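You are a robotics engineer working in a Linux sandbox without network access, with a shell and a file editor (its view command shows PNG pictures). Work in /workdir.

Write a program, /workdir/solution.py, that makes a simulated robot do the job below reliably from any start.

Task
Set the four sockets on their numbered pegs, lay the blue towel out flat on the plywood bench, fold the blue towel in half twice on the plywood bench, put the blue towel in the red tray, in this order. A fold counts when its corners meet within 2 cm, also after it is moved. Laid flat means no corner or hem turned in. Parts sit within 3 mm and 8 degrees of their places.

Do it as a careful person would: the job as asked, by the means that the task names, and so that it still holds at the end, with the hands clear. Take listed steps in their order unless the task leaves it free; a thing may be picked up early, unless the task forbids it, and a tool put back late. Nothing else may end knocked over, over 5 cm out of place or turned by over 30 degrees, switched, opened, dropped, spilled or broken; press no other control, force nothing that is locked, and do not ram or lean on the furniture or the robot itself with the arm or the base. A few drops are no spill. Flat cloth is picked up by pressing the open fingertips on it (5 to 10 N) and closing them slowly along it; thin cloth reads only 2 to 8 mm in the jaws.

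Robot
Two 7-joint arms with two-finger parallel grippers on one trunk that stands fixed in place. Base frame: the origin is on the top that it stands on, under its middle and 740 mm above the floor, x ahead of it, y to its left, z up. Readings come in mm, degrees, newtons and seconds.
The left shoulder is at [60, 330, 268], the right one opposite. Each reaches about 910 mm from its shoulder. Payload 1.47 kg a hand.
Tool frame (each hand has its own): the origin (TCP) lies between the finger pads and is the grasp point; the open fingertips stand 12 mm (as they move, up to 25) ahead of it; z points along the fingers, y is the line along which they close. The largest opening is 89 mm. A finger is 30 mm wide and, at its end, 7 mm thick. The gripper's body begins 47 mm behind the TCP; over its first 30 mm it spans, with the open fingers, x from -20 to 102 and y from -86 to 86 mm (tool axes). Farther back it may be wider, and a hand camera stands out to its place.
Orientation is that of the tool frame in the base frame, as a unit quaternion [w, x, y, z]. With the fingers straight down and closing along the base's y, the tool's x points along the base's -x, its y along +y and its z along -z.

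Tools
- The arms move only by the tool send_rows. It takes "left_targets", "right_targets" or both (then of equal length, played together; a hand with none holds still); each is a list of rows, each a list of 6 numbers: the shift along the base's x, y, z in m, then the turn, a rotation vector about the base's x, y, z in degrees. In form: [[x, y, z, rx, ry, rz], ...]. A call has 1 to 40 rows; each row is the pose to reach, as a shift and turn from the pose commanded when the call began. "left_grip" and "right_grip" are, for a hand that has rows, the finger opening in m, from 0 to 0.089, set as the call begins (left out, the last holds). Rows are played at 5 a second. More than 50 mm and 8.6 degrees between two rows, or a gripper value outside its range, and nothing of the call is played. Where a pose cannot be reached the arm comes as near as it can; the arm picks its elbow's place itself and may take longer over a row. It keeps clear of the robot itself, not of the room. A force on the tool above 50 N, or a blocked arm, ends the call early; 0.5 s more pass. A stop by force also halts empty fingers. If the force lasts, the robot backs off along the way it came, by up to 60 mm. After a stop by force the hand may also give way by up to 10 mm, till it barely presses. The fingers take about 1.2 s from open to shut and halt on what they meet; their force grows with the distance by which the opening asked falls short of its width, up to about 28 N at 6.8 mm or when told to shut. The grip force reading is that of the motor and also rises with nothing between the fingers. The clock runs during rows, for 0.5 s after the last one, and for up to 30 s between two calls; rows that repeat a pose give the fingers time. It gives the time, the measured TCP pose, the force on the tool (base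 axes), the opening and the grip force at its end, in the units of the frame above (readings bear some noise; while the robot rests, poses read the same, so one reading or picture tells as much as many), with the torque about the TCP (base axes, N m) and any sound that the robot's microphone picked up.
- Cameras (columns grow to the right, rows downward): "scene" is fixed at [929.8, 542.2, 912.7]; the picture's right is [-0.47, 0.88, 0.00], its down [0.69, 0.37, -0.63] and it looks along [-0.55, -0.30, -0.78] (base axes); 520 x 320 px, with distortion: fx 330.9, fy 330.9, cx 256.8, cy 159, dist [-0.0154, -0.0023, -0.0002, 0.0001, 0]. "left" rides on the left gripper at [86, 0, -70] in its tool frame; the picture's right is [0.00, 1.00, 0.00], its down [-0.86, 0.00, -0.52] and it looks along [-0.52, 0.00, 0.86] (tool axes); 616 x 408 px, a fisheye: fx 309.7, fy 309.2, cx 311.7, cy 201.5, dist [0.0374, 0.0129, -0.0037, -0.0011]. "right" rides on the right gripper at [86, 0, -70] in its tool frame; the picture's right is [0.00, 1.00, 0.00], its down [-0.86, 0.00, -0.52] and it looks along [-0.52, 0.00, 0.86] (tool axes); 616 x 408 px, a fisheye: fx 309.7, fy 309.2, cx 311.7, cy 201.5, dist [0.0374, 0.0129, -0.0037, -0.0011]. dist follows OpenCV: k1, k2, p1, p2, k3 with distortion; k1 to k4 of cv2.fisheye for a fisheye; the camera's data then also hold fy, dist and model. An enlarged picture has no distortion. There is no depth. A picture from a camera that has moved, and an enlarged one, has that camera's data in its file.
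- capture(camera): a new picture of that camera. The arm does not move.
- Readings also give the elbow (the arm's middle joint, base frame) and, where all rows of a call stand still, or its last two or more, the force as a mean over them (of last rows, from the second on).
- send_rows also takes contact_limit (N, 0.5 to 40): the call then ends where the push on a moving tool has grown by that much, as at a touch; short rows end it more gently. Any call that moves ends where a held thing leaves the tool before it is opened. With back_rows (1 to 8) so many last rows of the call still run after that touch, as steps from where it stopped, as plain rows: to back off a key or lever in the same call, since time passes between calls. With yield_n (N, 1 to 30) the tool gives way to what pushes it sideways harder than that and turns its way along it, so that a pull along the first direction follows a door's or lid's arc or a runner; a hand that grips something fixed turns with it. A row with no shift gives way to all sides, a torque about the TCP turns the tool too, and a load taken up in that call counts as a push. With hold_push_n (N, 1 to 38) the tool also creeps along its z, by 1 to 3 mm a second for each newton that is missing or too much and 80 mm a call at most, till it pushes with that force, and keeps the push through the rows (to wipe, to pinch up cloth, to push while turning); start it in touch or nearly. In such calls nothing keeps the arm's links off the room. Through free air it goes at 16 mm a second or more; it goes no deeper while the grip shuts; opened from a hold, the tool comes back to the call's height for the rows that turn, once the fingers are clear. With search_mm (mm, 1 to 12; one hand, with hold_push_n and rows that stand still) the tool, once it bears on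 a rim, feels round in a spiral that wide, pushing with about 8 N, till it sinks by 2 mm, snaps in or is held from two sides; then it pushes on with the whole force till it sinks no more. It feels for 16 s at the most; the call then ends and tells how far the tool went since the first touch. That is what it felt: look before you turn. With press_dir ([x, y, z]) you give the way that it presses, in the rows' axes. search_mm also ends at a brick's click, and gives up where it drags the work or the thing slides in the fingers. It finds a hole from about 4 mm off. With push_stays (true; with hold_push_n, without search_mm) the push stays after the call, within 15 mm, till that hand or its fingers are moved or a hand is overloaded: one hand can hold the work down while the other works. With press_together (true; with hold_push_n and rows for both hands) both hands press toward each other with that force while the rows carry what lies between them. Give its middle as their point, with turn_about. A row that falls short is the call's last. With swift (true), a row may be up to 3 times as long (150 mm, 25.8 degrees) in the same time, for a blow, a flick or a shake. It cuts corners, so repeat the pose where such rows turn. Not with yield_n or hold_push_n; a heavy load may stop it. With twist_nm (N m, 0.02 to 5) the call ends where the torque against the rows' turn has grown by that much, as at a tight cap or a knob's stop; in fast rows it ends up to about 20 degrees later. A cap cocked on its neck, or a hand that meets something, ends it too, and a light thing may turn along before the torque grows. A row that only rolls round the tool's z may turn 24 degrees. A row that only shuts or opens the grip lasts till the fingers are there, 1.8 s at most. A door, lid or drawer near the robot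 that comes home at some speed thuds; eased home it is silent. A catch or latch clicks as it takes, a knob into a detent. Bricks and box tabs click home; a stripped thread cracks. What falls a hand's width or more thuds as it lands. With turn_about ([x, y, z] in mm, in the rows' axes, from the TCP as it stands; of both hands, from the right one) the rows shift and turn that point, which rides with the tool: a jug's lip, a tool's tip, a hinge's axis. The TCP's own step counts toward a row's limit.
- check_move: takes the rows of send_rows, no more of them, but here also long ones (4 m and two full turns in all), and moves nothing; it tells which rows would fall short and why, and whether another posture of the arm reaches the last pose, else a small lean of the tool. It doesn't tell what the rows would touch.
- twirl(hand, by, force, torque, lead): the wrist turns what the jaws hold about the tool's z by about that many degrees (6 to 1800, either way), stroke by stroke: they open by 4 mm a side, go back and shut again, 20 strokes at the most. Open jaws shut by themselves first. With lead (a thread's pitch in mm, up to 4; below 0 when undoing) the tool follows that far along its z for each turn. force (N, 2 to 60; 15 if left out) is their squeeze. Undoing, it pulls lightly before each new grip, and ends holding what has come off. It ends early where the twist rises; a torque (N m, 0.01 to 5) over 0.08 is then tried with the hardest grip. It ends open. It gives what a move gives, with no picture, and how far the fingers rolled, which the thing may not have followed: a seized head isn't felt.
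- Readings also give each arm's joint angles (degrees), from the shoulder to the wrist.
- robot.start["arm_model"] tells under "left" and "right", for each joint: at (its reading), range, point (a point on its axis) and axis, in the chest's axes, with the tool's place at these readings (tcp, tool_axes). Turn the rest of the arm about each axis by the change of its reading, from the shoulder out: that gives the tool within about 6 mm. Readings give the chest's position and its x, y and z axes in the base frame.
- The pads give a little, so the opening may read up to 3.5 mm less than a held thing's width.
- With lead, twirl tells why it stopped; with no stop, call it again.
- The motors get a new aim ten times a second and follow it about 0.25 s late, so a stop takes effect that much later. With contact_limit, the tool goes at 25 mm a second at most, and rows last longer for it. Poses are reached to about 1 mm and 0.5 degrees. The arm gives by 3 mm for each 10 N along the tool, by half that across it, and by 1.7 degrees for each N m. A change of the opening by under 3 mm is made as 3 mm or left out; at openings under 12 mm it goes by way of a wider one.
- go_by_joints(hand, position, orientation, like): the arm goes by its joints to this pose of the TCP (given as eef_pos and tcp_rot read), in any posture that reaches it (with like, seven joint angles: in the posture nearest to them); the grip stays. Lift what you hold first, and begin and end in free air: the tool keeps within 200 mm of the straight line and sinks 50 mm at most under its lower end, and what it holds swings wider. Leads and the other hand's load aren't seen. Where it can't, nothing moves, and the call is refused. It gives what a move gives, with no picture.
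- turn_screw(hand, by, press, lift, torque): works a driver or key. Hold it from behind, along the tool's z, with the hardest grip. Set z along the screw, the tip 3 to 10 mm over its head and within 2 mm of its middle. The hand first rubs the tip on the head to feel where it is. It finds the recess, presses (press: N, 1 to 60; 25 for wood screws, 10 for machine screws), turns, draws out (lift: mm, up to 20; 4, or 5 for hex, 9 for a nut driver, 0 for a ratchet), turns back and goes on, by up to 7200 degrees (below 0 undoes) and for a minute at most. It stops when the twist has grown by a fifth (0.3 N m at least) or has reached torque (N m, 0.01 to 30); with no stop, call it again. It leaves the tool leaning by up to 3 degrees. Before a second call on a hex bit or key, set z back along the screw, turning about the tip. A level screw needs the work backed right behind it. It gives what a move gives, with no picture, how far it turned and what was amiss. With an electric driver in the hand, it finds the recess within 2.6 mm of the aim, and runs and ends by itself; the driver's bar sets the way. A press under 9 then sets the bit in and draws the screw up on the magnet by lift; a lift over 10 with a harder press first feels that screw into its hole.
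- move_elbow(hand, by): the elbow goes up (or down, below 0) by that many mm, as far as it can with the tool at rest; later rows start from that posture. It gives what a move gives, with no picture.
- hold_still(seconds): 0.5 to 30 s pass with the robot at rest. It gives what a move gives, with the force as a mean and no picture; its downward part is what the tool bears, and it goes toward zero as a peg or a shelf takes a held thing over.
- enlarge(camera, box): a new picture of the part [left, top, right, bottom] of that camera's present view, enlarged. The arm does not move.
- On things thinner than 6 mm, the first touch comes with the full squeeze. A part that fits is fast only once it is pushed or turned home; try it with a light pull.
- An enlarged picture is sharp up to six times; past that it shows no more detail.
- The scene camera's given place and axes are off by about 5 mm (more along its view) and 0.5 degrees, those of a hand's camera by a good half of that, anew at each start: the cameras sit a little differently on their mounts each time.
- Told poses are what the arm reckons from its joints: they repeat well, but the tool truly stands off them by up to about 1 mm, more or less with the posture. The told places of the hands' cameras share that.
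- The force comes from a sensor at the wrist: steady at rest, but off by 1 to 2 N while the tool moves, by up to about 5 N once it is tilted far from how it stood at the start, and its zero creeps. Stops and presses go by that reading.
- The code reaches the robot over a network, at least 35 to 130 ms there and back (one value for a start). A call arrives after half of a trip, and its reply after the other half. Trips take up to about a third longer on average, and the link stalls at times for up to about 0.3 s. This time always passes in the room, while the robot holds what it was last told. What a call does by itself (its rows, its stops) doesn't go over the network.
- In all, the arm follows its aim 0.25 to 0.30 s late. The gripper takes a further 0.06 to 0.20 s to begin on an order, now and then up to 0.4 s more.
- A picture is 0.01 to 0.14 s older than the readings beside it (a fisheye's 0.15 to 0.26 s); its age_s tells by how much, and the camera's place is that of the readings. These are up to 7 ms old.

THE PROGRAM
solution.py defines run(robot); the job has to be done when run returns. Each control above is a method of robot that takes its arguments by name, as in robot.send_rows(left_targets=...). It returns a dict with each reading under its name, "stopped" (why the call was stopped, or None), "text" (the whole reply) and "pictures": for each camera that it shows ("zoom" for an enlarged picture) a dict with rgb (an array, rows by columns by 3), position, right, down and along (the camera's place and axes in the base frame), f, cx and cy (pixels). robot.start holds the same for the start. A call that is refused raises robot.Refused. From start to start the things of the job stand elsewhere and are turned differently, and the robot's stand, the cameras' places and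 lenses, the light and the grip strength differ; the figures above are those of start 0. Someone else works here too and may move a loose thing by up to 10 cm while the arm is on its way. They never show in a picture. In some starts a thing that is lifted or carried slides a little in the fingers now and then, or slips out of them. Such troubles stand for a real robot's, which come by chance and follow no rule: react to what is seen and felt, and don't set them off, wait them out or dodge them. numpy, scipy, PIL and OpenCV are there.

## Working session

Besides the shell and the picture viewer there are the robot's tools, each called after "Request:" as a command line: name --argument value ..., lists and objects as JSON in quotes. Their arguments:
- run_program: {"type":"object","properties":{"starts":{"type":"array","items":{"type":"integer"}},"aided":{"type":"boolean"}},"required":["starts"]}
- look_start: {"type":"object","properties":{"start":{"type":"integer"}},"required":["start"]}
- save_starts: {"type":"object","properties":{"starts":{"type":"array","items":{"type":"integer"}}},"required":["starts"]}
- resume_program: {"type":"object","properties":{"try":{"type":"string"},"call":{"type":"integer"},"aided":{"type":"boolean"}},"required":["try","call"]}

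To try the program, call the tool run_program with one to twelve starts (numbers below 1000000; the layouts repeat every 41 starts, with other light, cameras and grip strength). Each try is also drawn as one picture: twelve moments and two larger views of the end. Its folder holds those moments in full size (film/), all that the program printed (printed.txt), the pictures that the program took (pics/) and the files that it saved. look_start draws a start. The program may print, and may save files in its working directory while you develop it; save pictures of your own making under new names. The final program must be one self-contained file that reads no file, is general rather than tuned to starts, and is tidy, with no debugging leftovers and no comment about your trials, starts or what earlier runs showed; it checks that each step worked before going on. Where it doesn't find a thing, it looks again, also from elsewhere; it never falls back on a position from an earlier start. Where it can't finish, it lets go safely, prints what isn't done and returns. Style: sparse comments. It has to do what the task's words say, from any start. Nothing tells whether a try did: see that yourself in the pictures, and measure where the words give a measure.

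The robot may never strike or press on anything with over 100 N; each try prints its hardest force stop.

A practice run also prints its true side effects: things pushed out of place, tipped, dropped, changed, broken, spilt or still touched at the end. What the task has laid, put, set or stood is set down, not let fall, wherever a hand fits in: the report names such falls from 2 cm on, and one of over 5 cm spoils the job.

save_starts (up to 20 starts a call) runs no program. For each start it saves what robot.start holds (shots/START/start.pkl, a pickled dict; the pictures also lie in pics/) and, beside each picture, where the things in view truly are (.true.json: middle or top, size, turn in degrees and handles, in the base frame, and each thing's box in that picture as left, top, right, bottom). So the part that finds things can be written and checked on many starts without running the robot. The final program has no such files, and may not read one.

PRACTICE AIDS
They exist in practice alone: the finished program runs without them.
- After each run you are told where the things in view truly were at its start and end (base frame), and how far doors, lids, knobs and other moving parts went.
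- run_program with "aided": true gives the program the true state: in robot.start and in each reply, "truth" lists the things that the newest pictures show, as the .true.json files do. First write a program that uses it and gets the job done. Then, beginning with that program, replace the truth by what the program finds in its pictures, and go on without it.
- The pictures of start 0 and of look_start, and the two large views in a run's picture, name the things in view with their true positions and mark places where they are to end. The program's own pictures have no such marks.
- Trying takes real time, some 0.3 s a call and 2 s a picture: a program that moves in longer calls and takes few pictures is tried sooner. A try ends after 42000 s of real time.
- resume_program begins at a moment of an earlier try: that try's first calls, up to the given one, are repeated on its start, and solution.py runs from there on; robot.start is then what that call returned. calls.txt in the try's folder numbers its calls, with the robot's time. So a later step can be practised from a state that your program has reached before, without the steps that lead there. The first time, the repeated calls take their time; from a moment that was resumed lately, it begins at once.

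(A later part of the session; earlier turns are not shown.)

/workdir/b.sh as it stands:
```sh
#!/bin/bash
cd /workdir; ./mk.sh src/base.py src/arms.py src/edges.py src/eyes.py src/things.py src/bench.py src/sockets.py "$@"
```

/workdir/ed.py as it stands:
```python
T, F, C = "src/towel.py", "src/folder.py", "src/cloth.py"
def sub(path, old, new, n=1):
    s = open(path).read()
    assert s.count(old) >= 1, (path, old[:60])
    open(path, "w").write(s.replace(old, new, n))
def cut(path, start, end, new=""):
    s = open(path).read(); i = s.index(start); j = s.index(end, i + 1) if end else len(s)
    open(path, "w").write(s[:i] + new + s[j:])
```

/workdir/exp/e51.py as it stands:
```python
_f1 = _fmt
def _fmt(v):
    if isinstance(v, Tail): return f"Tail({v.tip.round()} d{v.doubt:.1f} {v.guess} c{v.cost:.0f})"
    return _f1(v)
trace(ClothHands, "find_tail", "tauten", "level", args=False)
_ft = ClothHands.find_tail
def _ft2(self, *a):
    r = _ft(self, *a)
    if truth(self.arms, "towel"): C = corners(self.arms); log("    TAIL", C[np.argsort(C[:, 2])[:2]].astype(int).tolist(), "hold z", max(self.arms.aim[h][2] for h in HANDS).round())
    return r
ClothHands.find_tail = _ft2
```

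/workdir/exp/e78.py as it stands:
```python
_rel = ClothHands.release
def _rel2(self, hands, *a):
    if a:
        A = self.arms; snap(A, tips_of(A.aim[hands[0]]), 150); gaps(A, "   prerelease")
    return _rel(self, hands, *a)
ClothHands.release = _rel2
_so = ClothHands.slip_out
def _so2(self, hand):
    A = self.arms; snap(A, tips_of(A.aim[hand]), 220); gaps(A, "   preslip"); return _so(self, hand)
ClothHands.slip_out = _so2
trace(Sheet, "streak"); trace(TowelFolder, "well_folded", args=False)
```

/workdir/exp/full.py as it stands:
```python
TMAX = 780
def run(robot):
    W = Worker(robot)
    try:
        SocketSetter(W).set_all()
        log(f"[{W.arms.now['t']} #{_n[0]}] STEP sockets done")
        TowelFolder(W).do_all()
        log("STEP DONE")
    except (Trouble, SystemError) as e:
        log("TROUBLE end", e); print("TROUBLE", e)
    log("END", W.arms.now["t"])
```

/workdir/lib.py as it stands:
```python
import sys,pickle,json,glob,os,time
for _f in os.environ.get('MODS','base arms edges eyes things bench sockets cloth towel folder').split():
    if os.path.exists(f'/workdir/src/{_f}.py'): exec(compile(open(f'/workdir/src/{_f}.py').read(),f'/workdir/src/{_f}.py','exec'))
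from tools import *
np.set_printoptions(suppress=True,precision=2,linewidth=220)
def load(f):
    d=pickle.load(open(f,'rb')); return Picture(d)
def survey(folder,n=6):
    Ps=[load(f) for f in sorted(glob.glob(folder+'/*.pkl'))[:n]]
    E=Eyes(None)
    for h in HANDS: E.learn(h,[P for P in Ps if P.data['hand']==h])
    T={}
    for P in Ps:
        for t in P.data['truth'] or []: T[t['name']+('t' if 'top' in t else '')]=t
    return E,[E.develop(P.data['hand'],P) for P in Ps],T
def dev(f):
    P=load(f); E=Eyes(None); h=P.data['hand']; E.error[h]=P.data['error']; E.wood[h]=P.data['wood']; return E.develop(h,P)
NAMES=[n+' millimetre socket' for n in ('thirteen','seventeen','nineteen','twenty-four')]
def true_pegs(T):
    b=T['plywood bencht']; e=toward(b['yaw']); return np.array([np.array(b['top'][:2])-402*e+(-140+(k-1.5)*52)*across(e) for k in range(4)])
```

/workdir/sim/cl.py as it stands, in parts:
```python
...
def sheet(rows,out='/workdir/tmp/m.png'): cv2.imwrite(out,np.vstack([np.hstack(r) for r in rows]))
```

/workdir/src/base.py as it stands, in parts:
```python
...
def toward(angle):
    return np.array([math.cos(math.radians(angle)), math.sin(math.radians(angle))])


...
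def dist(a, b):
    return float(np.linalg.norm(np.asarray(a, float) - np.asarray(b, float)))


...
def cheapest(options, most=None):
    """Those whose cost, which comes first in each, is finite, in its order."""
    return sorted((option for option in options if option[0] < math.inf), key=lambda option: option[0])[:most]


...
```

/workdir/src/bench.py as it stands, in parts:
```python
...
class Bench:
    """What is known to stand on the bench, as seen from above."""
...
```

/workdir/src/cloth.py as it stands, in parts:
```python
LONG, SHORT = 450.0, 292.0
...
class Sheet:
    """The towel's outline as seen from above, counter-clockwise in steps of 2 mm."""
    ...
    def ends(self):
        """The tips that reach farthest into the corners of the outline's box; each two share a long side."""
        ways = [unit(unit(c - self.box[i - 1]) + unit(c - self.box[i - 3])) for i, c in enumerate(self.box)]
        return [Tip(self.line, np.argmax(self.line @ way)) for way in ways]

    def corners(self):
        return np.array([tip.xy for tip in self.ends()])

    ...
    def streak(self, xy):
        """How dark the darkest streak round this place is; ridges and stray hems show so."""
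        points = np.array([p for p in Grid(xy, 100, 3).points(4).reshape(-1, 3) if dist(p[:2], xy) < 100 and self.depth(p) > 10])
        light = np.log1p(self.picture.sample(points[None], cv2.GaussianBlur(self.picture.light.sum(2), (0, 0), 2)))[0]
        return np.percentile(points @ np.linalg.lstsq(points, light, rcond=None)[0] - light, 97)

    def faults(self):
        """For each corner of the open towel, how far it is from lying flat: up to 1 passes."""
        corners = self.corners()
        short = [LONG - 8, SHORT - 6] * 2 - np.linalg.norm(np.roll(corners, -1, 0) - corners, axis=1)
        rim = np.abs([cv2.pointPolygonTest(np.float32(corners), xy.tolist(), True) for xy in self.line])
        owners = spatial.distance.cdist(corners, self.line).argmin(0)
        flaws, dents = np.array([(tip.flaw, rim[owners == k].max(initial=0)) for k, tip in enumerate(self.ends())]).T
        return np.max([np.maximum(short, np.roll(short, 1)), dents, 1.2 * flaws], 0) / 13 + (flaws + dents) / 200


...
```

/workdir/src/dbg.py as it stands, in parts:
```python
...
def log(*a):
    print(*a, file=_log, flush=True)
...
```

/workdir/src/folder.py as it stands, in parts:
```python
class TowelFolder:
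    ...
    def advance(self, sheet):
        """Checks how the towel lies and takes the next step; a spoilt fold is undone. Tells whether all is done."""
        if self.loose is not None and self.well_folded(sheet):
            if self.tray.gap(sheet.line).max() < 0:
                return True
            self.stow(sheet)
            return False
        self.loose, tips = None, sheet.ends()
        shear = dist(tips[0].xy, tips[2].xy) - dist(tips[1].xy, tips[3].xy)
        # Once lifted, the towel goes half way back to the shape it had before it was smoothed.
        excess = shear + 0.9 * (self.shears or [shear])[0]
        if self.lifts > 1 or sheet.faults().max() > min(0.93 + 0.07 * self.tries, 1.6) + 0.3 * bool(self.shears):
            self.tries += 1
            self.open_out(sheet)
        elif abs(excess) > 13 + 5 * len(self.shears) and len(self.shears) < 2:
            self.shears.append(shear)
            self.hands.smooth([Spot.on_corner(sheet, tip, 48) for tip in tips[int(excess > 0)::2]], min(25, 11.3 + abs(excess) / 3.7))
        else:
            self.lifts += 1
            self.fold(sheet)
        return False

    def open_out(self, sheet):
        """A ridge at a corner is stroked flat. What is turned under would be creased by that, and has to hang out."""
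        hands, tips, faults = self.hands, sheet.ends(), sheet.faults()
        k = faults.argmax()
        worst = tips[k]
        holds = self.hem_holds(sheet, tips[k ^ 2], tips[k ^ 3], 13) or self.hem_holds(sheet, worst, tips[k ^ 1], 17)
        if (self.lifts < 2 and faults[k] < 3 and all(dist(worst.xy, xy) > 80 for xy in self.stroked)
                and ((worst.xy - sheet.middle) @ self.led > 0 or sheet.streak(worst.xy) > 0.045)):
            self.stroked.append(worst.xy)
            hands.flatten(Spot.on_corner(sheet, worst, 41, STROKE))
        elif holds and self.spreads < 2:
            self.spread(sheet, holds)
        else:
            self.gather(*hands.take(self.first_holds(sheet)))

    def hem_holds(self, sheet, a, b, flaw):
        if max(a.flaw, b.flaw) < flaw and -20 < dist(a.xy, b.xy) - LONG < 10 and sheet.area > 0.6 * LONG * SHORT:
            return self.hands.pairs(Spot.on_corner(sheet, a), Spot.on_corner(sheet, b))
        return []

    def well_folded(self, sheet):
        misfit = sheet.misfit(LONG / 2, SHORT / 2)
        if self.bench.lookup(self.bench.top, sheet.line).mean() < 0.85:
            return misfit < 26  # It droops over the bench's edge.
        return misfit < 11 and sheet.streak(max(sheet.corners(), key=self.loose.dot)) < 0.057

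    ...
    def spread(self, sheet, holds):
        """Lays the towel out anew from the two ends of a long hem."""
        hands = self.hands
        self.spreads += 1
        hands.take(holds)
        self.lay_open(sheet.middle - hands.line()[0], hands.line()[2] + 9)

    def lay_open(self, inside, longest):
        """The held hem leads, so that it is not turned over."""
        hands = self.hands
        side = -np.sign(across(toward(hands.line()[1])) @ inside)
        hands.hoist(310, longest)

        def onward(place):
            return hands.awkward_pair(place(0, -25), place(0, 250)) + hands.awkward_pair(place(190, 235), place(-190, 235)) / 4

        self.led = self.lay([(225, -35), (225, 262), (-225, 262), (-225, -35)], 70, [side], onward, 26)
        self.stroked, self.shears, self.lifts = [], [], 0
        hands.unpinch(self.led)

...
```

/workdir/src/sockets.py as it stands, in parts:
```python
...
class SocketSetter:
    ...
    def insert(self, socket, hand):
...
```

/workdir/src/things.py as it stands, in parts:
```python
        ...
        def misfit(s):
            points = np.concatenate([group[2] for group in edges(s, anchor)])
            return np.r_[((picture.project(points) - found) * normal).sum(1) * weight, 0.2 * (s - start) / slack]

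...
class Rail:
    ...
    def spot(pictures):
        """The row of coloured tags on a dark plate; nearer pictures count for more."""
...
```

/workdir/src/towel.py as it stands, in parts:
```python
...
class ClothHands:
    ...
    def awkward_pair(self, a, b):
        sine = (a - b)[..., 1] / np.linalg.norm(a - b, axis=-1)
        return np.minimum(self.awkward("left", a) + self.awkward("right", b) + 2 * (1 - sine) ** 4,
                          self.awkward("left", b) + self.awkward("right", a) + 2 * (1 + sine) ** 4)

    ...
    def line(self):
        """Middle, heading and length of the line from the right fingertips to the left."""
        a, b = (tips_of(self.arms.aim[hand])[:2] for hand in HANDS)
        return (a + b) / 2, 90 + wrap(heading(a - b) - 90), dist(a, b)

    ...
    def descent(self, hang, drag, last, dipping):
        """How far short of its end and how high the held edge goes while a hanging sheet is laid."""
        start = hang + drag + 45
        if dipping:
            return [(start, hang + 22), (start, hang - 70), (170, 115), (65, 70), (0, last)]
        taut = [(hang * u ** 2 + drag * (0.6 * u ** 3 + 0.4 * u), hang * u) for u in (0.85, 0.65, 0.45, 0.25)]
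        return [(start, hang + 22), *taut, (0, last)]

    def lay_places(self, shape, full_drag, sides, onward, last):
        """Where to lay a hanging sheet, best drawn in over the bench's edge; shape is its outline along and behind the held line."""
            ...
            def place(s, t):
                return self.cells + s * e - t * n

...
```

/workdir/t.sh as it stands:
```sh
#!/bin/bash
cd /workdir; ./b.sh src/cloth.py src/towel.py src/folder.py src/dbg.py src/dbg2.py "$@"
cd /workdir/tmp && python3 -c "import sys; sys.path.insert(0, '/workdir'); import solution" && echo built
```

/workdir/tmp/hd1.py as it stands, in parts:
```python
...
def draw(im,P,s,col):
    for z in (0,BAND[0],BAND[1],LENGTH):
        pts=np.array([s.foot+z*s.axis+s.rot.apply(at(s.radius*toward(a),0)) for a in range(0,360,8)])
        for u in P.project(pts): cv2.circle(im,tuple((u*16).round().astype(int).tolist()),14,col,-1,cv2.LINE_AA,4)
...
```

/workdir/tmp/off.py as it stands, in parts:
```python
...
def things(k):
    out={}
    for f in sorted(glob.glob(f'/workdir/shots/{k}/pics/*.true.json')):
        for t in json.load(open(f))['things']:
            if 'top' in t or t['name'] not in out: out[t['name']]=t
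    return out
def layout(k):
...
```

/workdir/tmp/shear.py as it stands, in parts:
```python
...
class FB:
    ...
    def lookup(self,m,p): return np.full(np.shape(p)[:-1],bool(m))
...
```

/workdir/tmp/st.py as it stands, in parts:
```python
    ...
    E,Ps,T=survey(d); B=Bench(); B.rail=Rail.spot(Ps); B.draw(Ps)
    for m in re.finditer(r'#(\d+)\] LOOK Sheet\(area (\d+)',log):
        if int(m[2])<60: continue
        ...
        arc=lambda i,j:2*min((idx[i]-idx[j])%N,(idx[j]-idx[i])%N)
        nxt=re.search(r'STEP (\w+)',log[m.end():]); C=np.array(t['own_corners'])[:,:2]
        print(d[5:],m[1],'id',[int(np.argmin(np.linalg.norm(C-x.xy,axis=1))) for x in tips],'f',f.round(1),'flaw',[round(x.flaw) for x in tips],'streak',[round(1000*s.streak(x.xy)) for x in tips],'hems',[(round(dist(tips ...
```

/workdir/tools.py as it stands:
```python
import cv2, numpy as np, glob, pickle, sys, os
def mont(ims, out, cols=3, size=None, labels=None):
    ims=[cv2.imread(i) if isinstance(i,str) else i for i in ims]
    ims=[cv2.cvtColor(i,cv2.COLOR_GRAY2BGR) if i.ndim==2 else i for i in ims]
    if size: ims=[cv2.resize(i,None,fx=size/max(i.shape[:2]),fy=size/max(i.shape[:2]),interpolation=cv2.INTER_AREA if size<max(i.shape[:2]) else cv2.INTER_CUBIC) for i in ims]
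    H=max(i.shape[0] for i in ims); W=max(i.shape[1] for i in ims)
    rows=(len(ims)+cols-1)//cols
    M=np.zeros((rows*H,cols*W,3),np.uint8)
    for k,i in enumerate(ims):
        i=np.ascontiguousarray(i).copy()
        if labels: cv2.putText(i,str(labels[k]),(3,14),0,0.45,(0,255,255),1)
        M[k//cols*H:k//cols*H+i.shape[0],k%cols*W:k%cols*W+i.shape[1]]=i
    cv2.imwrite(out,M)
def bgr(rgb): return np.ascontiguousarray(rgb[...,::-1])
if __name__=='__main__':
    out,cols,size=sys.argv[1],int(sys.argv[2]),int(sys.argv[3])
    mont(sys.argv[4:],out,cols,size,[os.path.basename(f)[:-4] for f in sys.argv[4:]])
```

```bash
cd /workdir && python3 - <<'E'
import re,glob,collections
R=collections.defaultdict(list)
for d in sorted(glob.glob('runs/132_*')+glob.glob('runs/126_*')+glob.glob('runs/123_*')+glob.glob('runs/119_*')):
    t=open(d+'/log.txt').read()
    for m in re.finditer(r'lay  -> Land\(\[.*?\] (\d+) n \[\s*(\S+).*\n.*STEP unpinch',t):
        k=re.search(r'LOOK.*faults \[(.*)\]',t[m.end():])
        prev=re.findall(r'STEP (spread|take_peak)',t[:m.start()])[-1]
        if k: R[(m[1],m[2][0]=='-',prev)].append(max(map(float,k[1].split())))
for k in sorted(R): print(k,R[k])
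E
cat > tmp/land.py <<'E'
from off import *
lead=float(sys.argv[1])
for k in range(0,41,2):
    F=layout(k); H=F.hands; H.line=lambda:(None,90,396)
    def onward(place): return H.awkward_pair(place(0, -40), place(0, 230)) + H.awkward_pair(place(190, 215), place(-190, 215)) / 4
    out=[]
    for side in (-1,1):
        P=cheapest(H.lay_places([(225,lead),(225,262),(-225,262),(-225,lead)],70,[side],onward,26))
        seen=set()
        for c,p in P:
            if (p.angle>90) not in seen:
                seen.add(p.angle>90); room=min(F.bench.lookup(H.room,p.end+s*toward(p.angle)-t*p.n) for s in (225,-225) for t in (-55,240))
                out.append('%d: %4.1f %s a%d drag%d dip%d room%d'%(side,c,p.end.round().astype(int).tolist(),p.angle,p.descent[0][0]-307,len(p.descent)==5,room))
    print(k,F.stand,' | '.join(out))
E
./t.sh exp/e30.py exp/full.py; cd tmp; python3 land.py -35; python3 land.py -65
```

```text
('130', False, 'take_peak') [0.7, 0.6, 0.7, 15.0, 1.3, 2.0, 3.4, 2.6, 4.9, 1.3, 3.0, 0.7, 1.5, 0.9, 0.8, 0.6, 1.0, 1.9, 0.5, 1.3, 6.4]
('40', True, 'spread') [0.4, 1.5, 1.5, 1.1]
('50', False, 'spread') [2.1, 2.3, 1.7, 1.8, 0.7, 1.9, 3.1, 2.9, 6.3, 1.5, 1.2]
('50', False, 'take_peak') [5.0, 0.5, 4.0, 3.4, 1.1, 0.7, 3.9, 0.7, 3.0, 0.7, 2.8, 5.2, 0.6, 5.9, 3.3, 3.4, 0.7, 3.5, 17.7, 1.1, 4.4, 11.4, 5.6, 2.9, 5.8, 1.9]
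('50', True, 'spread') [1.3, 0.5, 0.6, 0.8, 0.8]
('60', True, 'spread') [2.1, 1.5]
('80', False, 'take_peak') [3.5, 5.6]
('90', False, 'spread') [0.9]
('90', True, 'take_peak') [1.0, 1.5, 6.0, 1.0, 22.1, 2.7, 17.4, 2.5]
built
0 A -1:  3.3 [440, 0] a50 drag70 dip0 room14 | -1: 14.0 [440, 220] a130 drag70 dip0 room11 | 1: -2.0 [280, 160] a50 drag70 dip1 room38 | 1: 16.6 [220, 20] a140 drag70 dip0 room35
2 D -1:  4.4 [460, -40] a120 drag70 dip0 room20 | -1:  5.0 [560, -140] a90 drag70 dip0 room25 | 1:  5.6 [300, -140] a90 drag70 dip0 room45 | 1:  5.8 [280, -140] a110 drag5 dip0 room60
4 A -1:  3.0 [460, 20] a50 drag70 dip0 room14 | -1: 14.0 [440, 220] a130 drag70 dip0 room21 | 1: -2.0 [280, 160] a50 drag70 dip1 room45 | 1: 16.6 [220, 20] a140 drag70 dip0 room35
6 B -1: 11.0 [420, 0] a90 drag70 dip0 room25 | -1: 12.9 [380, 20] a100 drag5 dip0 room25 | 1:  8.4 [200, 0] a90 drag70 dip1 room60 | 1: 15.4 [180, -60] a100 drag70 dip0 room45
8 A -1:  3.3 [440, 0] a50 drag70 dip0 room14 | -1: 14.0 [440, 220] a130 drag70 dip0 room21 | 1: -1.9 [260, 140] a50 drag70 dip1 room20 | 1: 16.6 [220, 20] a140 drag70 dip0 room35
10 A -1:  3.3 [440, 0] a50 drag70 dip0 room14 | -1: 14.0 [440, 220] a130 drag70 dip0 room20 | 1: -1.9 [260, 140] a50 drag70 dip1 room20 | 1: 16.6 [220, 20] a140 drag70 dip0 room35
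12 A -1:  2.8 [460, 20] a50 drag70 dip0 room14 | -1: 14.0 [440, 220] a130 drag70 dip0 room21 | 1: -2.1 [300, 180] a50 drag70 dip1 room60 | 1: 16.6 [220, 20] a140 drag70 dip0 room35
14 A -1:  2.8 [460, 20] a50 drag70 dip0 room14 | -1: 14.0 [440, 220] a130 drag70 dip0 room21 | 1: -2.1 [300, 180] a50 drag70 dip1 room60 | 1: 16.6 [220, 20] a140 drag70 dip0 room35
16 A -1:  3.3 [440, 0] a50 drag70 dip0 room14 | -1: 14.0 [440, 220] a130 drag70 dip0 room21 | 1: -1.9 [260, 140] a50 drag70 dip1 room20 | 1: 16.6 [220, 20] a140 drag70 dip0 room35
18 A -1:  3.9 [440, 0] a50 drag70 dip0 room14 | -1: 14.0 [440, 220] a130 drag70 dip0 room21 | 1: -1.9 [260, 140] a50 drag70 dip1 room20 | 1: 16.6 [220, 20] a140 drag70 dip0 room35
20 A -1:  2.8 [460, 20] a50 drag70 dip0 room14 | -1: 14.0 [440, 220] a130 drag70 dip0 room21 | 1: -2.1 [300, 180] a50 drag70 dip1 room60 | 1: 16.6 [220, 20] a140 drag70 dip0 room35
22 A -1:  2.8 [460, 20] a50 drag70 dip0 room14 | -1: 14.0 [440, 220] a130 drag70 dip0 room21 | 1: -2.1 [300, 180] a50 drag70 dip1 room60 | 1: 16.6 [220, 20] a140 drag70 dip0 room35
24 A -1:  3.9 [440, 0] a50 drag70 dip0 room14 | -1: 14.0 [440, 220] a130 drag70 dip0 room21 | 1: -1.9 [260, 140] a50 drag70 dip1 room20 | 1: 16.6 [220, 20] a140 drag70 dip0 room35
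26 A -1:  2.8 [460, 20] a50 drag70 dip0 room14 | -1: 14.0 [440, 220] a130 drag70 dip0 room21 | 1: -2.1 [300, 180] a50 drag70 dip1 room60 | 1: 16.6 [220, 20] a140 drag70 dip0 room35
28 A -1:  2.8 [460, 20] a50 drag70 dip0 room14 | -1: 14.0 [440, 220] a130 drag70 dip0 room21 | 1: -2.1 [300, 180] a50 drag70 dip1 room60 | 1: 16.6 [220, 20] a140 drag70 dip0 room35
30 B -1: 11.0 [420, 0] a90 drag70 dip0 room25 | -1: 13.1 [380, 20] a100 drag5 dip0 room25 | 1:  8.4 [200, 0] a90 drag70 dip1 room60 | 1: 16.4 [180, -20] a100 drag70 dip0 room30
32 A -1:  2.8 [460, 20] a50 drag70 dip0 room14 | -1: 14.0 [440, 220] a130 drag70 dip0 room21 | 1: -2.1 [300, 180] a50 drag70 dip1 room60 | 1: 16.6 [220, 20] a140 drag70 dip0 room35
34 A -1:  2.8 [460, 20] a50 drag70 dip0 room14 | -1: 14.0 [440, 220] a130 drag70 dip0 room21 | 1: -2.1 [300, 180] a50 drag70 dip1 room60 | 1: 16.6 [220, 20] a140 drag70 dip0 room35
36 A -1:  4.4 [440, 0] a50 drag70 dip0 room14 | -1: 14.0 [440, 220] a130 drag70 dip0 room21 | 1: -1.8 [260, 140] a50 drag70 dip1 room20 | 1: 16.6 [220, 20] a140 drag70 dip0 room35
38 D -1:  4.4 [460, -40] a120 drag70 dip0 room20 | -1:  5.0 [560, -140] a90 drag70 dip0 room25 | 1:  5.6 [300, -140] a90 drag70 dip0 room45 | 1:  5.8 [280, -140] a110 drag5 dip0 room60
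40 A -1:  2.8 [460, 20] a50 drag70 dip0 room14 | -1: 14.0 [440, 220] a130 drag70 dip0 room21 | 1: -2.1 [300, 180] a50 drag70 dip1 room60 | 1: 16.6 [220, 20] a140 drag70 dip0 room35
0 A -1:  6.8 [440, 40] a50 drag70 dip0 room31 | -1: 14.1 [420, 220] a130 drag70 dip0 room29 | 1: -1.8 [280, 160] a50 drag70 dip1 room38 | 1: 16.9 [220, 20] a140 drag70 dip0 room35
2 D -1:  5.4 [540, -160] a90 drag70 dip0 room45 | -1:  6.8 [440, -60] a120 drag70 dip0 room40 | 1:  5.6 [300, -140] a90 drag70 dip0 room45 | 1:  5.7 [260, -140] a110 drag70 dip0 room75
4 A -1:  5.3 [440, 40] a50 drag70 dip0 room42 | -1: 13.6 [420, 220] a130 drag70 dip0 room29 | 1: -1.9 [280, 160] a40 drag70 dip1 room39 | 1: 16.9 [220, 20] a140 drag70 dip0 room35
6 B -1: 13.1 [400, 0] a90 drag70 dip0 room45 | -1: 15.0 [360, 20] a100 drag5 dip0 room45 | 1:  8.4 [200, 0] a90 drag70 dip1 room60 | 1: 15.4 [180, -60] a100 drag70 dip0 room45
8 A -1:  7.0 [420, 20] a40 drag70 dip0 room42 | -1: 13.6 [420, 220] a130 drag70 dip0 room29 | 1: -1.9 [280, 160] a40 drag70 dip1 room39 | 1: 16.9 [220, 20] a140 drag70 dip0 room35
10 A -1:  7.5 [440, 20] a50 drag70 dip0 room26 | -1: 14.5 [400, 200] a130 drag70 dip0 room35 | 1: -0.3 [280, 140] a50 drag70 dip1 room33 | 1: 16.9 [220, 20] a140 drag70 dip0 room35
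12 A -1:  5.2 [460, 60] a50 drag70 dip0 room42 | -1: 13.6 [420, 220] a130 drag70 dip0 room29 | 1: -2.1 [300, 180] a50 drag70 dip1 room60 | 1: 16.9 [220, 20] a140 drag70 dip0 room35
14 A -1:  5.3 [440, 40] a50 drag70 dip0 room42 | -1: 13.6 [420, 220] a130 drag70 dip0 room29 | 1: -2.1 [300, 180] a50 drag70 dip1 room60 | 1: 16.9 [220, 20] a140 drag70 dip0 room35
16 A -1:  6.2 [440, 40] a50 drag70 dip0 room28 | -1: 13.6 [420, 220] a130 drag70 dip0 room29 | 1: -1.9 [280, 160] a50 drag70 dip1 room42 | 1: 16.9 [220, 20] a140 drag70 dip0 room35
18 A -1:  7.9 [420, 20] a50 drag70 dip0 room35 | -1: 13.6 [420, 220] a130 drag70 dip0 room29 | 1: -0.3 [280, 140] a50 drag70 dip1 room35 | 1: 16.9 [220, 20] a140 drag70 dip0 room35
20 A -1:  5.2 [460, 60] a50 drag70 dip0 room42 | -1: 13.6 [420, 220] a130 drag70 dip0 room29 | 1: -2.1 [300, 180] a50 drag70 dip1 room60 | 1: 16.9 [220, 20] a140 drag70 dip0 room35
22 A -1:  5.2 [460, 60] a50 drag70 dip0 room42 | -1: 13.6 [420, 220] a130 drag70 dip0 room29 | 1: -2.1 [300, 180] a50 drag70 dip1 room60 | 1: 16.9 [220, 20] a140 drag70 dip0 room35
24 A -1:  7.5 [420, 20] a40 drag70 dip0 room42 | -1: 13.6 [420, 220] a130 drag70 dip0 room29 | 1: -1.9 [280, 160] a40 drag70 dip1 room39 | 1: 16.9 [220, 20] a140 drag70 dip0 room35
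26 A -1:  5.2 [460, 60] a50 drag70 dip0 room42 | -1: 13.6 [420, 220] a130 drag70 dip0 room29 | 1: -2.1 [300, 180] a50 drag70 dip1 room60 | 1: 16.9 [220, 20] a140 drag70 dip0 room35
28 A -1:  5.2 [460, 60] a50 drag70 dip0 room42 | -1: 13.6 [420, 220] a130 drag70 dip0 room29 | 1: -2.1 [300, 180] a50 drag70 dip1 room60 | 1: 16.9 [220, 20] a140 drag70 dip0 room35
30 B -1: 13.1 [400, 0] a90 drag70 dip0 room45 | -1: 15.0 [360, 20] a100 drag5 dip0 room35 | 1:  8.4 [200, 0] a90 drag70 dip1 room60 | 1: 16.4 [180, -20] a100 drag70 dip0 room30
32 A -1:  5.2 [460, 60] a50 drag70 dip0 room42 | -1: 13.6 [420, 220] a130 drag70 dip0 room29 | 1: -2.1 [300, 180] a50 drag70 dip1 room60 | 1: 16.9 [220, 20] a140 drag70 dip0 room35
34 A -1:  5.2 [460, 60] a50 drag70 dip0 room42 | -1: 13.6 [420, 220] a130 drag70 dip0 room29 | 1: -2.1 [300, 180] a50 drag70 dip1 room60 | 1: 16.9 [220, 20] a140 drag70 dip0 room35
36 A -1:  7.9 [420, 20] a50 drag70 dip0 room26 | -1: 14.5 [400, 200] a130 drag70 dip0 room35 | 1:  1.0 [280, 140] a40 drag70 dip1 room26 | 1: 16.9 [220, 20] a140 drag70 dip0 room35
38 D -1:  5.4 [540, -160] a90 drag70 dip0 room45 | -1:  6.8 [440, -60] a120 drag70 dip0 room40 | 1:  5.6 [300, -140] a90 drag70 dip0 room45 | 1:  5.7 [260, -140] a110 drag70 dip0 room75
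40 A -1:  5.2 [460, 60] a50 drag70 dip0 room42 | -1: 13.6 [420, 220] a130 drag70 dip0 room29 | 1: -2.1 [300, 180] a50 drag70 dip1 room60 | 1: 16.9 [220, 20] a140 drag70 dip0 room35
```

```bash
cd /workdir && python3 - <<'E'
import re,glob
for d in sorted(glob.glob('runs/132_*')+glob.glob('runs/126_*')):
    t=open(d+'/log.txt').read()
    for m in re.finditer(r'STEP smooth',t):
        a=eval(re.findall(r'02,13: (.*)',t[:m.start()])[-1]); b=eval(re.findall(r'02,13: (.*)',t[m.end():])[0])
        print(d[5:],a[4]-a[5],'->',b[4]-b[5],'stroke %.1f'%min(25,11.3+1.9*abs(a[4]-a[5])/3.7),b[:4])
E
python3 tmp/dd.py 126
```

```text
126_start101 28 -> 9 stroke 25.0 [456, 452, 296, 295]
126_start106 21 -> 3 stroke 22.1 [456, 453, 295, 297]
126_start107 13 -> -2 stroke 18.0 [454, 455, 293, 297]
126_start110 14 -> -8 stroke 18.5 [455, 452, 296, 293]
126_start115 18 -> 1 stroke 20.5 [454, 454, 293, 295]
126_start97 18 -> 6 stroke 20.5 [456, 452, 295, 296]
126_start98 44 -> 22 stroke 25.0 [440, 449, 293, 281]
132_start116 24 -> -33 stroke 23.6 [445, 434, 288, 289]
132_start117 15 -> -28 stroke 19.0 [447, 441, 292, 293]
132_start118 25 -> -26 stroke 24.1 [441, 446, 293, 284]
132_start119 23 -> -21 stroke 23.1 [447, 445, 291, 288]
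132_start122 13 -> -30 stroke 18.0 [448, 440, 291, 292]
132_start124 31 -> -17 stroke 25.0 [432, 442, 281, 293]
132_start126 27 -> -25 stroke 25.0 [442, 437, 285, 283]
126_start101  l 20 ang   38 | flat d  -8  -9 n   3   4 | hang d  -5  -9 n   1  -1 | laid d  -6  -7 n   8   1 | bite d  -5  -7 n   1   1
126_start106  l 20 ang  142 | flat d  -1   2 n   3   6 | hang d   2   5 n  -2   1 | laid d   8   9 n   5   2 | bite d   7   8 n   6   2
126_start107  l 20 ang  130 | flat d   2  -2 n   1  -2 | hang d   1  -4 n  -2  -2 | laid d   7   3 n   5  -0 | bite d   7   3 n   2  -0
126_start110  l 20 ang   39 | flat d  13  10 n   1  -4 | hang d   1  -1 n   1   2 | laid d  -3  -3 n  10   4 | bite d  -1  -3 n   3   4
126_start115  l 20 ang  140 | flat d   6   3 n   5   1 | hang d   4   2 n  -1   0 | laid d   7   7 n   8   0 | bite d   9   7 n   3   0
126_start97   l 20 ang  143 | flat d   2   4 n  -8  -4 | hang d   6   3 n   0   1 | laid d  11  12 n   7   1 | bite d  11  11 n   7   2
126_start98   l 20 ang  143 | flat d  25  12 n  -6  -3 | hang d   7   7 n -11   0 | laid d  18  11 n  13  -1 | bite d  20  11 n  -6  -1
```

```bash
cd /workdir && python3 - <<'E'
from ed import *
sub(F,"""        # Once lifted, the towel goes half way back to the shape it had before it was smoothed.
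        excess = shear + 0.9 * (self.shears or [shear])[0]
        if self.lifts > 1 or sheet.faults().max() > min(0.93 + 0.07 * self.tries, 1.6) + 0.3 * bool(self.shears):""","""        # Once lifted, the towel goes part way back to the shape it had before it was smoothed.
        excess = shear + 0.6 * (self.shears or [shear])[0]
        if self.lifts > 1 or sheet.faults().max() > min(0.96 + 0.07 * self.tries, 1.6) + 0.3 * bool(self.shears):""")
sub(F,"abs(excess) > 13 + 5 * len(self.shears)","abs(excess) > 16 + 5 * len(self.shears)")
sub(F,"min(25, 11.3 + abs(excess) / 3.7)","min(22, 8 + abs(excess) / 3.7)")
sub(F,"elif holds and self.spreads < 2:","elif holds and self.spreads < 3:")
sub(F,"-20 < dist(a.xy, b.xy) - LONG < 10","-26 < dist(a.xy, b.xy) - LONG < 10")
sub(F,"self.lay_open(sheet.middle - hands.line()[0], hands.line()[2] + 9)","self.lay_open(sheet.middle - hands.line()[0], max(hands.line()[2] + 9, LONG - 52))")
sub(F,"hands.awkward_pair(place(0, -25), place(0, 250)) + hands.awkward_pair(place(190, 235), place(-190, 235)) / 4","hands.awkward_pair(place(0, -40), place(0, 230)) + hands.awkward_pair(place(190, 215), place(-190, 215)) / 4")
sub(F,"[(225, -35), (225, 262), (-225, 262), (-225, -35)]","[(225, -60), (225, 262), (-225, 262), (-225, -60)]")
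sub(C,"""        flaws, dents = np.array([(tip.flaw, rim[owners == k].max(initial=0)) for k, tip in enumerate(self.ends())]).T
        return np.max([np.maximum(short, np.roll(short, 1)), dents, 1.2 * flaws], 0) / 13 + (flaws + dents) / 200""","""        flaws, dents, streaks = np.array([(tip.flaw, rim[owners == k].max(initial=0), self.streak(tip.xy))
                                          for k, tip in enumerate(self.ends())]).T
        return np.max([np.maximum(short, np.roll(short, 1)), dents, 1.2 * flaws], 0) / 13 + (flaws + dents) / 200 + streaks""")
E
./t.sh exp/e30.py exp/full.py; python3 - <<'E'
import sys; sys.path.insert(0,'/workdir/tmp')
from off import *
for k in (2,38,0,6):
    T=things(k); F=layout(k); print(k,F.bench.corners.round().tolist(),F.tray.middle,F.tray.yaw,F.bench.rail.middle,F.bench.rail.yaw); 
    for n,t in T.items(): print('   ',n,t.get('top') or t.get('middle') or t.get('centre'),t.get('size'))
E
python3 tools.py tmp/m.png 2 780 shots/2/pics/*scene.png shots/38/pics/*scene.png
```

```text
built
2 [[-50.0, 400.0], [-50.0, -900.0], [650.0, -900.0], [650.0, 400.0]] [ 208. -663.] -2.0 [160. 152.] 0.0
    thirteen millimetre socket [350.0, 121.0, 19.0] [23.0, 23.0, 38.0]
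    seventeen millimetre socket [129.0, 98.0, 19.0] [25.0, 25.0, 38.0]
    nineteen millimetre socket [217.0, -82.0, 19.0] [28.0, 28.0, 38.0]
    twenty-four millimetre socket [267.0, -21.0, 19.0] [35.0, 35.0, 38.0]
    blue towel [246.0, -216.0, 15.0] None
    plywood bench [300.0, -250.0, 0.0] [1290.0, 690.0]
    red tray [208.0, -663.0, 4.0] [230.0, 300.0]
38 [[-50.0, 400.0], [-50.0, -900.0], [650.0, -900.0], [650.0, 400.0]] [ 216. -684.] -24.0 [160. 152.] 0.0
    thirteen millimetre socket [116.0, -76.0, 19.0] [23.0, 23.0, 38.0]
    seventeen millimetre socket [322.0, -5.0, 19.0] [25.0, 25.0, 38.0]
    nineteen millimetre socket [364.0, 129.0, 19.0] [28.0, 28.0, 38.0]
    twenty-four millimetre socket [214.0, -84.0, 19.0] [35.0, 35.0, 38.0]
    blue towel [248.0, -260.0, 16.0] None
    plywood bench [300.0, -250.0, 0.0] [1290.0, 690.0]
    red tray [216.0, -684.0, 4.0] [230.0, 300.0]
0 [[106.0, -460.0], [1025.0, 459.0], [530.0, 954.0], [-389.0, 35.0]] [542. 450.] 146.0 [ 132.7 -136.3] 135.0
    thirteen millimetre socket [221.0, 5.0, 19.0] [23.0, 23.0, 38.0]
    seventeen millimetre socket [188.0, -43.0, 19.0] [25.0, 25.0, 38.0]
    nineteen millimetre socket [294.0, -32.0, 19.0] [28.0, 28.0, 38.0]
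    twenty-four millimetre socket [128.0, 136.0, 19.0] [35.0, 35.0, 38.0]
    blue towel [443.0, 139.0, 16.0] None
    plywood bench [318.0, 247.0, 0.0] [1290.0, 690.0]
    red tray [542.0, 450.0, 4.0] [230.0, 300.0]
6 [[500.0, -650.0], [500.0, 650.0], [-200.0, 650.0], [-200.0, -650.0]] [308. 428.] 188.0 [ 290. -402.] 180.0
    thirteen millimetre socket [365.0, -336.0, 19.0] [23.0, 23.0, 38.0]
    seventeen millimetre socket [238.0, -214.0, 19.0] [25.0, 25.0, 38.0]
    nineteen millimetre socket [218.0, -300.0, 19.0] [28.0, 28.0, 38.0]
    twenty-four millimetre socket [442.0, -166.0, 19.0] [35.0, 35.0, 38.0]
    blue towel [300.0, 21.0, 16.0] None
    plywood bench [150.0, 0.0, 0.0] [1290.0, 690.0]
    red tray [308.0, 428.0, 4.0] [230.0, 300.0]
```

View /workdir/tmp/m.png

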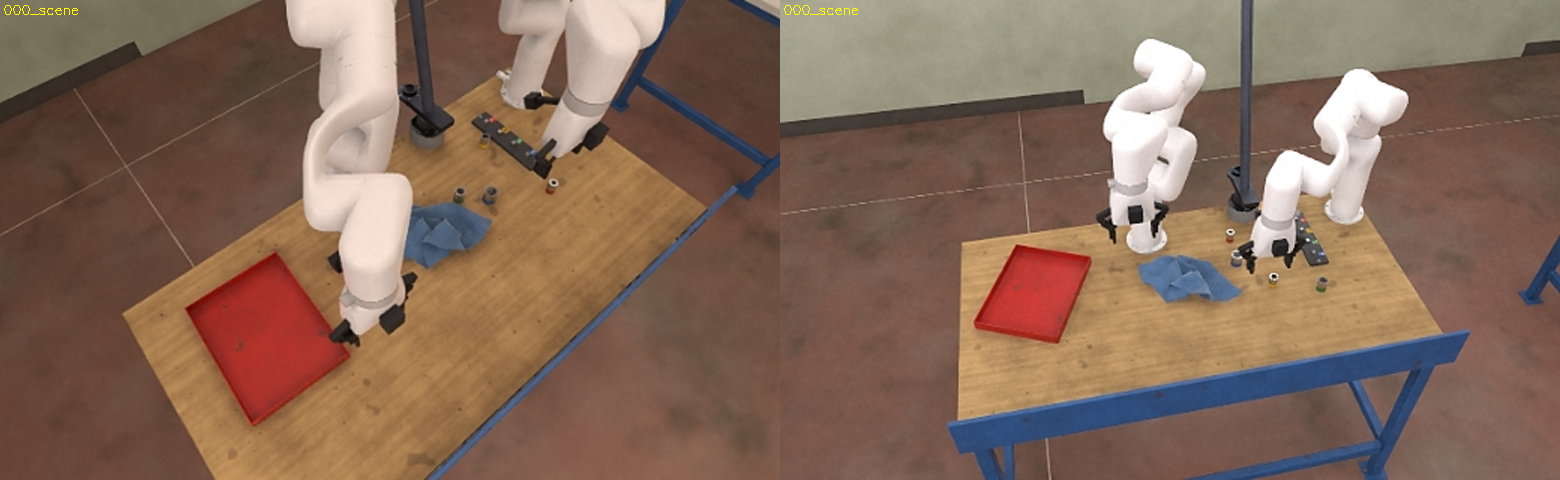

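```bash
cd /workdir && cat > tmp/wf.py <<'E'
import sys,re; sys.path.insert(0,'/workdir')
from lib import *
rows=[]
for d in sorted(sum((glob.glob(f'runs/{a}_*') for a in sys.argv[1:]),[])):
    if not os.path.exists(d+'/log.txt'): continue
    log=open(d+'/log.txt').read(); B=None
    for m in re.finditer(r'STEP (fold|stow)',log):
        k=re.search(r'#(\d+)\] LOOK Sheet\(area (\d+)',log[m.end():])
        if not k or int(k[2])>35: continue
        if B is None: E,Ps,T=survey(d); B=Bench(); B.rail=Rail.spot(Ps); B.draw(Ps)
        P=dev(glob.glob(f'{d}/{int(k[1]):03d}_*.pkl')[0]); t=[t for t in P.data['truth'] if 'towel' in t['name']][0]
        s=Sheet(B,[P],np.array(t['centre'][:2])); C=np.array(t['own_corners']); g=spatial.distance.pdist(C).max()
        c=min(s.corners(),key=lambda c:dist(c,C.mean(0)[:2])); tip=min(s.ends(),key=lambda t:dist(t.xy,c))
        rows.append((g,d[5:].replace('start','')+':'+k[1],m[1],s.misfit(225,146),s.streak(c),dist(*s.box[:2]),dist(*s.box[1:3]),tip.flaw,s.area/1314))
for r in sorted(rows):
    if r[0]<60: print('%3.0f %-12s %s misfit %4.1f streak %.3f box %3.0f x %3.0f flaw %4.1f area %.1f'%r)
E
python3 tmp/wf.py 119 123 126 132
```

```text
  9 119_21:70    fold misfit  4.3 streak 0.029 box 232 x 150 flaw  4.6 area 25.2
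 10 126_107:70   fold misfit  5.5 streak 0.029 box 235 x 151 flaw  4.8 area 25.7
 11 132_124:62   fold misfit  4.2 streak 0.027 box 233 x 150 flaw  5.0 area 25.6
 12 119_20:45    stow misfit  7.1 streak 0.032 box 231 x 150 flaw  8.4 area 25.1
 13 132_121:64   stow misfit  5.3 streak 0.032 box 235 x 150 flaw  3.0 area 25.6
 13 126_107:74   stow misfit  3.8 streak 0.030 box 232 x 148 flaw  4.2 area 25.1
 13 119_6:57     stow misfit  5.9 streak 0.052 box 233 x 149 flaw  4.8 area 25.3
 13 132_116:49   fold misfit  4.0 streak 0.030 box 232 x 151 flaw  6.4 area 25.7
 13 132_117:53   stow misfit  5.6 streak 0.040 box 234 x 152 flaw  4.6 area 25.7
 14 123_64:56    stow misfit  3.9 streak 0.022 box 232 x 148 flaw  4.9 area 25.4
 14 119_17:58    stow misfit  8.5 streak 0.031 box 233 x 151 flaw  7.3 area 25.5
 14 132_117:49   fold misfit  5.6 streak 0.035 box 233 x 150 flaw  7.1 area 25.6
 14 132_116:53   stow misfit  4.2 streak 0.035 box 230 x 152 flaw  4.5 area 25.6
 14 132_122:55   stow misfit  6.0 streak 0.038 box 231 x 152 flaw  3.6 area 25.7
 14 132_128:49   fold misfit  5.8 streak 0.034 box 234 x 151 flaw  7.0 area 25.8
 14 126_97:42    fold misfit  7.8 streak 0.030 box 237 x 150 flaw  2.8 area 25.7
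 14 126_106:45   fold misfit  7.2 streak 0.025 box 235 x 152 flaw  3.5 area 25.9
 15 119_6:53     fold misfit  5.6 streak 0.025 box 233 x 150 flaw  3.7 area 25.4
 15 119_20:41    fold misfit  3.8 streak 0.029 box 231 x 147 flaw  4.0 area 25.1
 15 119_17:54    fold misfit  4.2 streak 0.030 box 232 x 151 flaw  3.8 area 25.3
 16 132_128:53   stow misfit  6.3 streak 0.043 box 232 x 151 flaw  6.3 area 25.6
 16 119_0:44     fold misfit  5.2 streak 0.032 box 233 x 152 flaw  3.9 area 25.6
 16 132_122:51   fold misfit  3.3 streak 0.033 box 230 x 152 flaw  3.4 area 25.5
 17 119_3:64     stow misfit  6.4 streak 0.041 box 232 x 150 flaw  8.4 area 25.4
 17 132_121:60   fold misfit  5.6 streak 0.049 box 234 x 150 flaw  6.9 area 25.5
 17 132_124:66   stow misfit  5.0 streak 0.028 box 232 x 150 flaw  6.3 area 25.6
 18 119_26:49    fold misfit  6.6 streak 0.029 box 235 x 150 flaw  5.5 area 25.4
 18 119_3:60     fold misfit  5.5 streak 0.041 box 233 x 149 flaw  6.7 area 25.3
 18 126_110:42   fold misfit  5.6 streak 0.030 box 232 x 151 flaw 10.3 area 25.6
 19 126_115:60   fold misfit  6.6 streak 0.036 box 236 x 151 flaw  5.5 area 25.6
 19 126_101:45   fold misfit  5.5 streak 0.029 box 234 x 148 flaw  3.7 area 25.0
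 19 119_13:56    fold misfit  4.9 streak 0.039 box 233 x 151 flaw  4.2 area 25.4
 19 123_45:63    fold misfit  6.2 streak 0.025 box 235 x 150 flaw  3.7 area 25.4
 19 123_64:52    fold misfit  8.6 streak 0.020 box 232 x 150 flaw  8.7 area 25.1
 21 119_13:60    stow misfit 17.7 streak 0.085 box 236 x 149 flaw  8.3 area 24.4
 21 119_0:48     stow misfit 46.0 streak 0.075 box 235 x 151 flaw  5.3 area 23.1
 22 126_110:46   stow misfit  5.7 streak 0.035 box 233 x 148 flaw  9.0 area 25.4
 23 126_106:49   stow misfit  3.8 streak 0.046 box 229 x 150 flaw  5.7 area 25.0
 23 126_101:49   stow misfit  4.6 streak 0.060 box 234 x 150 flaw  5.4 area 25.5
 23 123_9:86     fold misfit  4.9 streak 0.157 box 234 x 151 flaw  3.3 area 25.8
 24 119_21:74    stow misfit  7.4 streak 0.100 box 234 x 150 flaw  4.8 area 25.4
 25 123_46:48    stow misfit  5.1 streak 0.056 box 228 x 154 flaw  5.0 area 25.5
 27 126_97:46    stow misfit  4.9 streak 0.036 box 234 x 153 flaw  5.7 area 26.2
 27 123_80:69    stow misfit 12.4 streak 0.060 box 240 x 147 flaw  5.7 area 25.4
 28 123_80:65    stow misfit 13.8 streak 0.038 box 229 x 148 flaw 11.9 area 24.0
 29 123_45:67    stow misfit  6.4 streak 0.115 box 232 x 158 flaw  5.7 area 26.1
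 29 123_46:44    fold misfit  6.4 streak 0.029 box 234 x 156 flaw  4.8 area 25.8
 30 123_55:57    fold misfit  6.2 streak 0.074 box 235 x 156 flaw  5.7 area 26.3
 31 126_115:64   stow misfit  4.2 streak 0.073 box 232 x 154 flaw  5.6 area 25.4
 32 132_126:55   fold misfit  8.1 streak 0.168 box 240 x 155 flaw 10.5 area 26.5
 34 132_119:54   fold misfit 11.1 streak 0.083 box 236 x 159 flaw 11.1 area 26.6
 34 123_80:61    fold misfit  8.8 streak 0.043 box 237 x 148 flaw  4.3 area 25.0
 36 123_52:44    fold misfit  9.4 streak 0.082 box 240 x 160 flaw  5.9 area 26.4
 37 123_71:80    fold misfit  8.1 streak 0.077 box 238 x 157 flaw  6.5 area 26.4
 38 119_9:66     fold misfit 11.8 streak 0.078 box 235 x 158 flaw 13.6 area 26.3
 39 119_26:53    stow misfit  7.3 streak 0.110 box 229 x 158 flaw  3.9 area 26.4
```

```bash
cd /workdir && python3 - <<'E'
from ed import *
sub(F,"        return misfit < 11 and sheet.streak(max(sheet.corners(), key=self.loose.dot)) < 0.057","""        return (misfit < 11 and dist(*sheet.box[1:3]) < SHORT / 2 + 7.5
                and sheet.streak(max(sheet.corners(), key=self.loose.dot)) < 0.057)""")
sub("exp/full.py","TMAX = 780","TMAX = 850")
E
./t.sh exp/e30.py exp/e51.py exp/e63.py exp/e78.py exp/full.py; rm -rf src_bak133; cp -r src src_bak133
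```

```text
built
```

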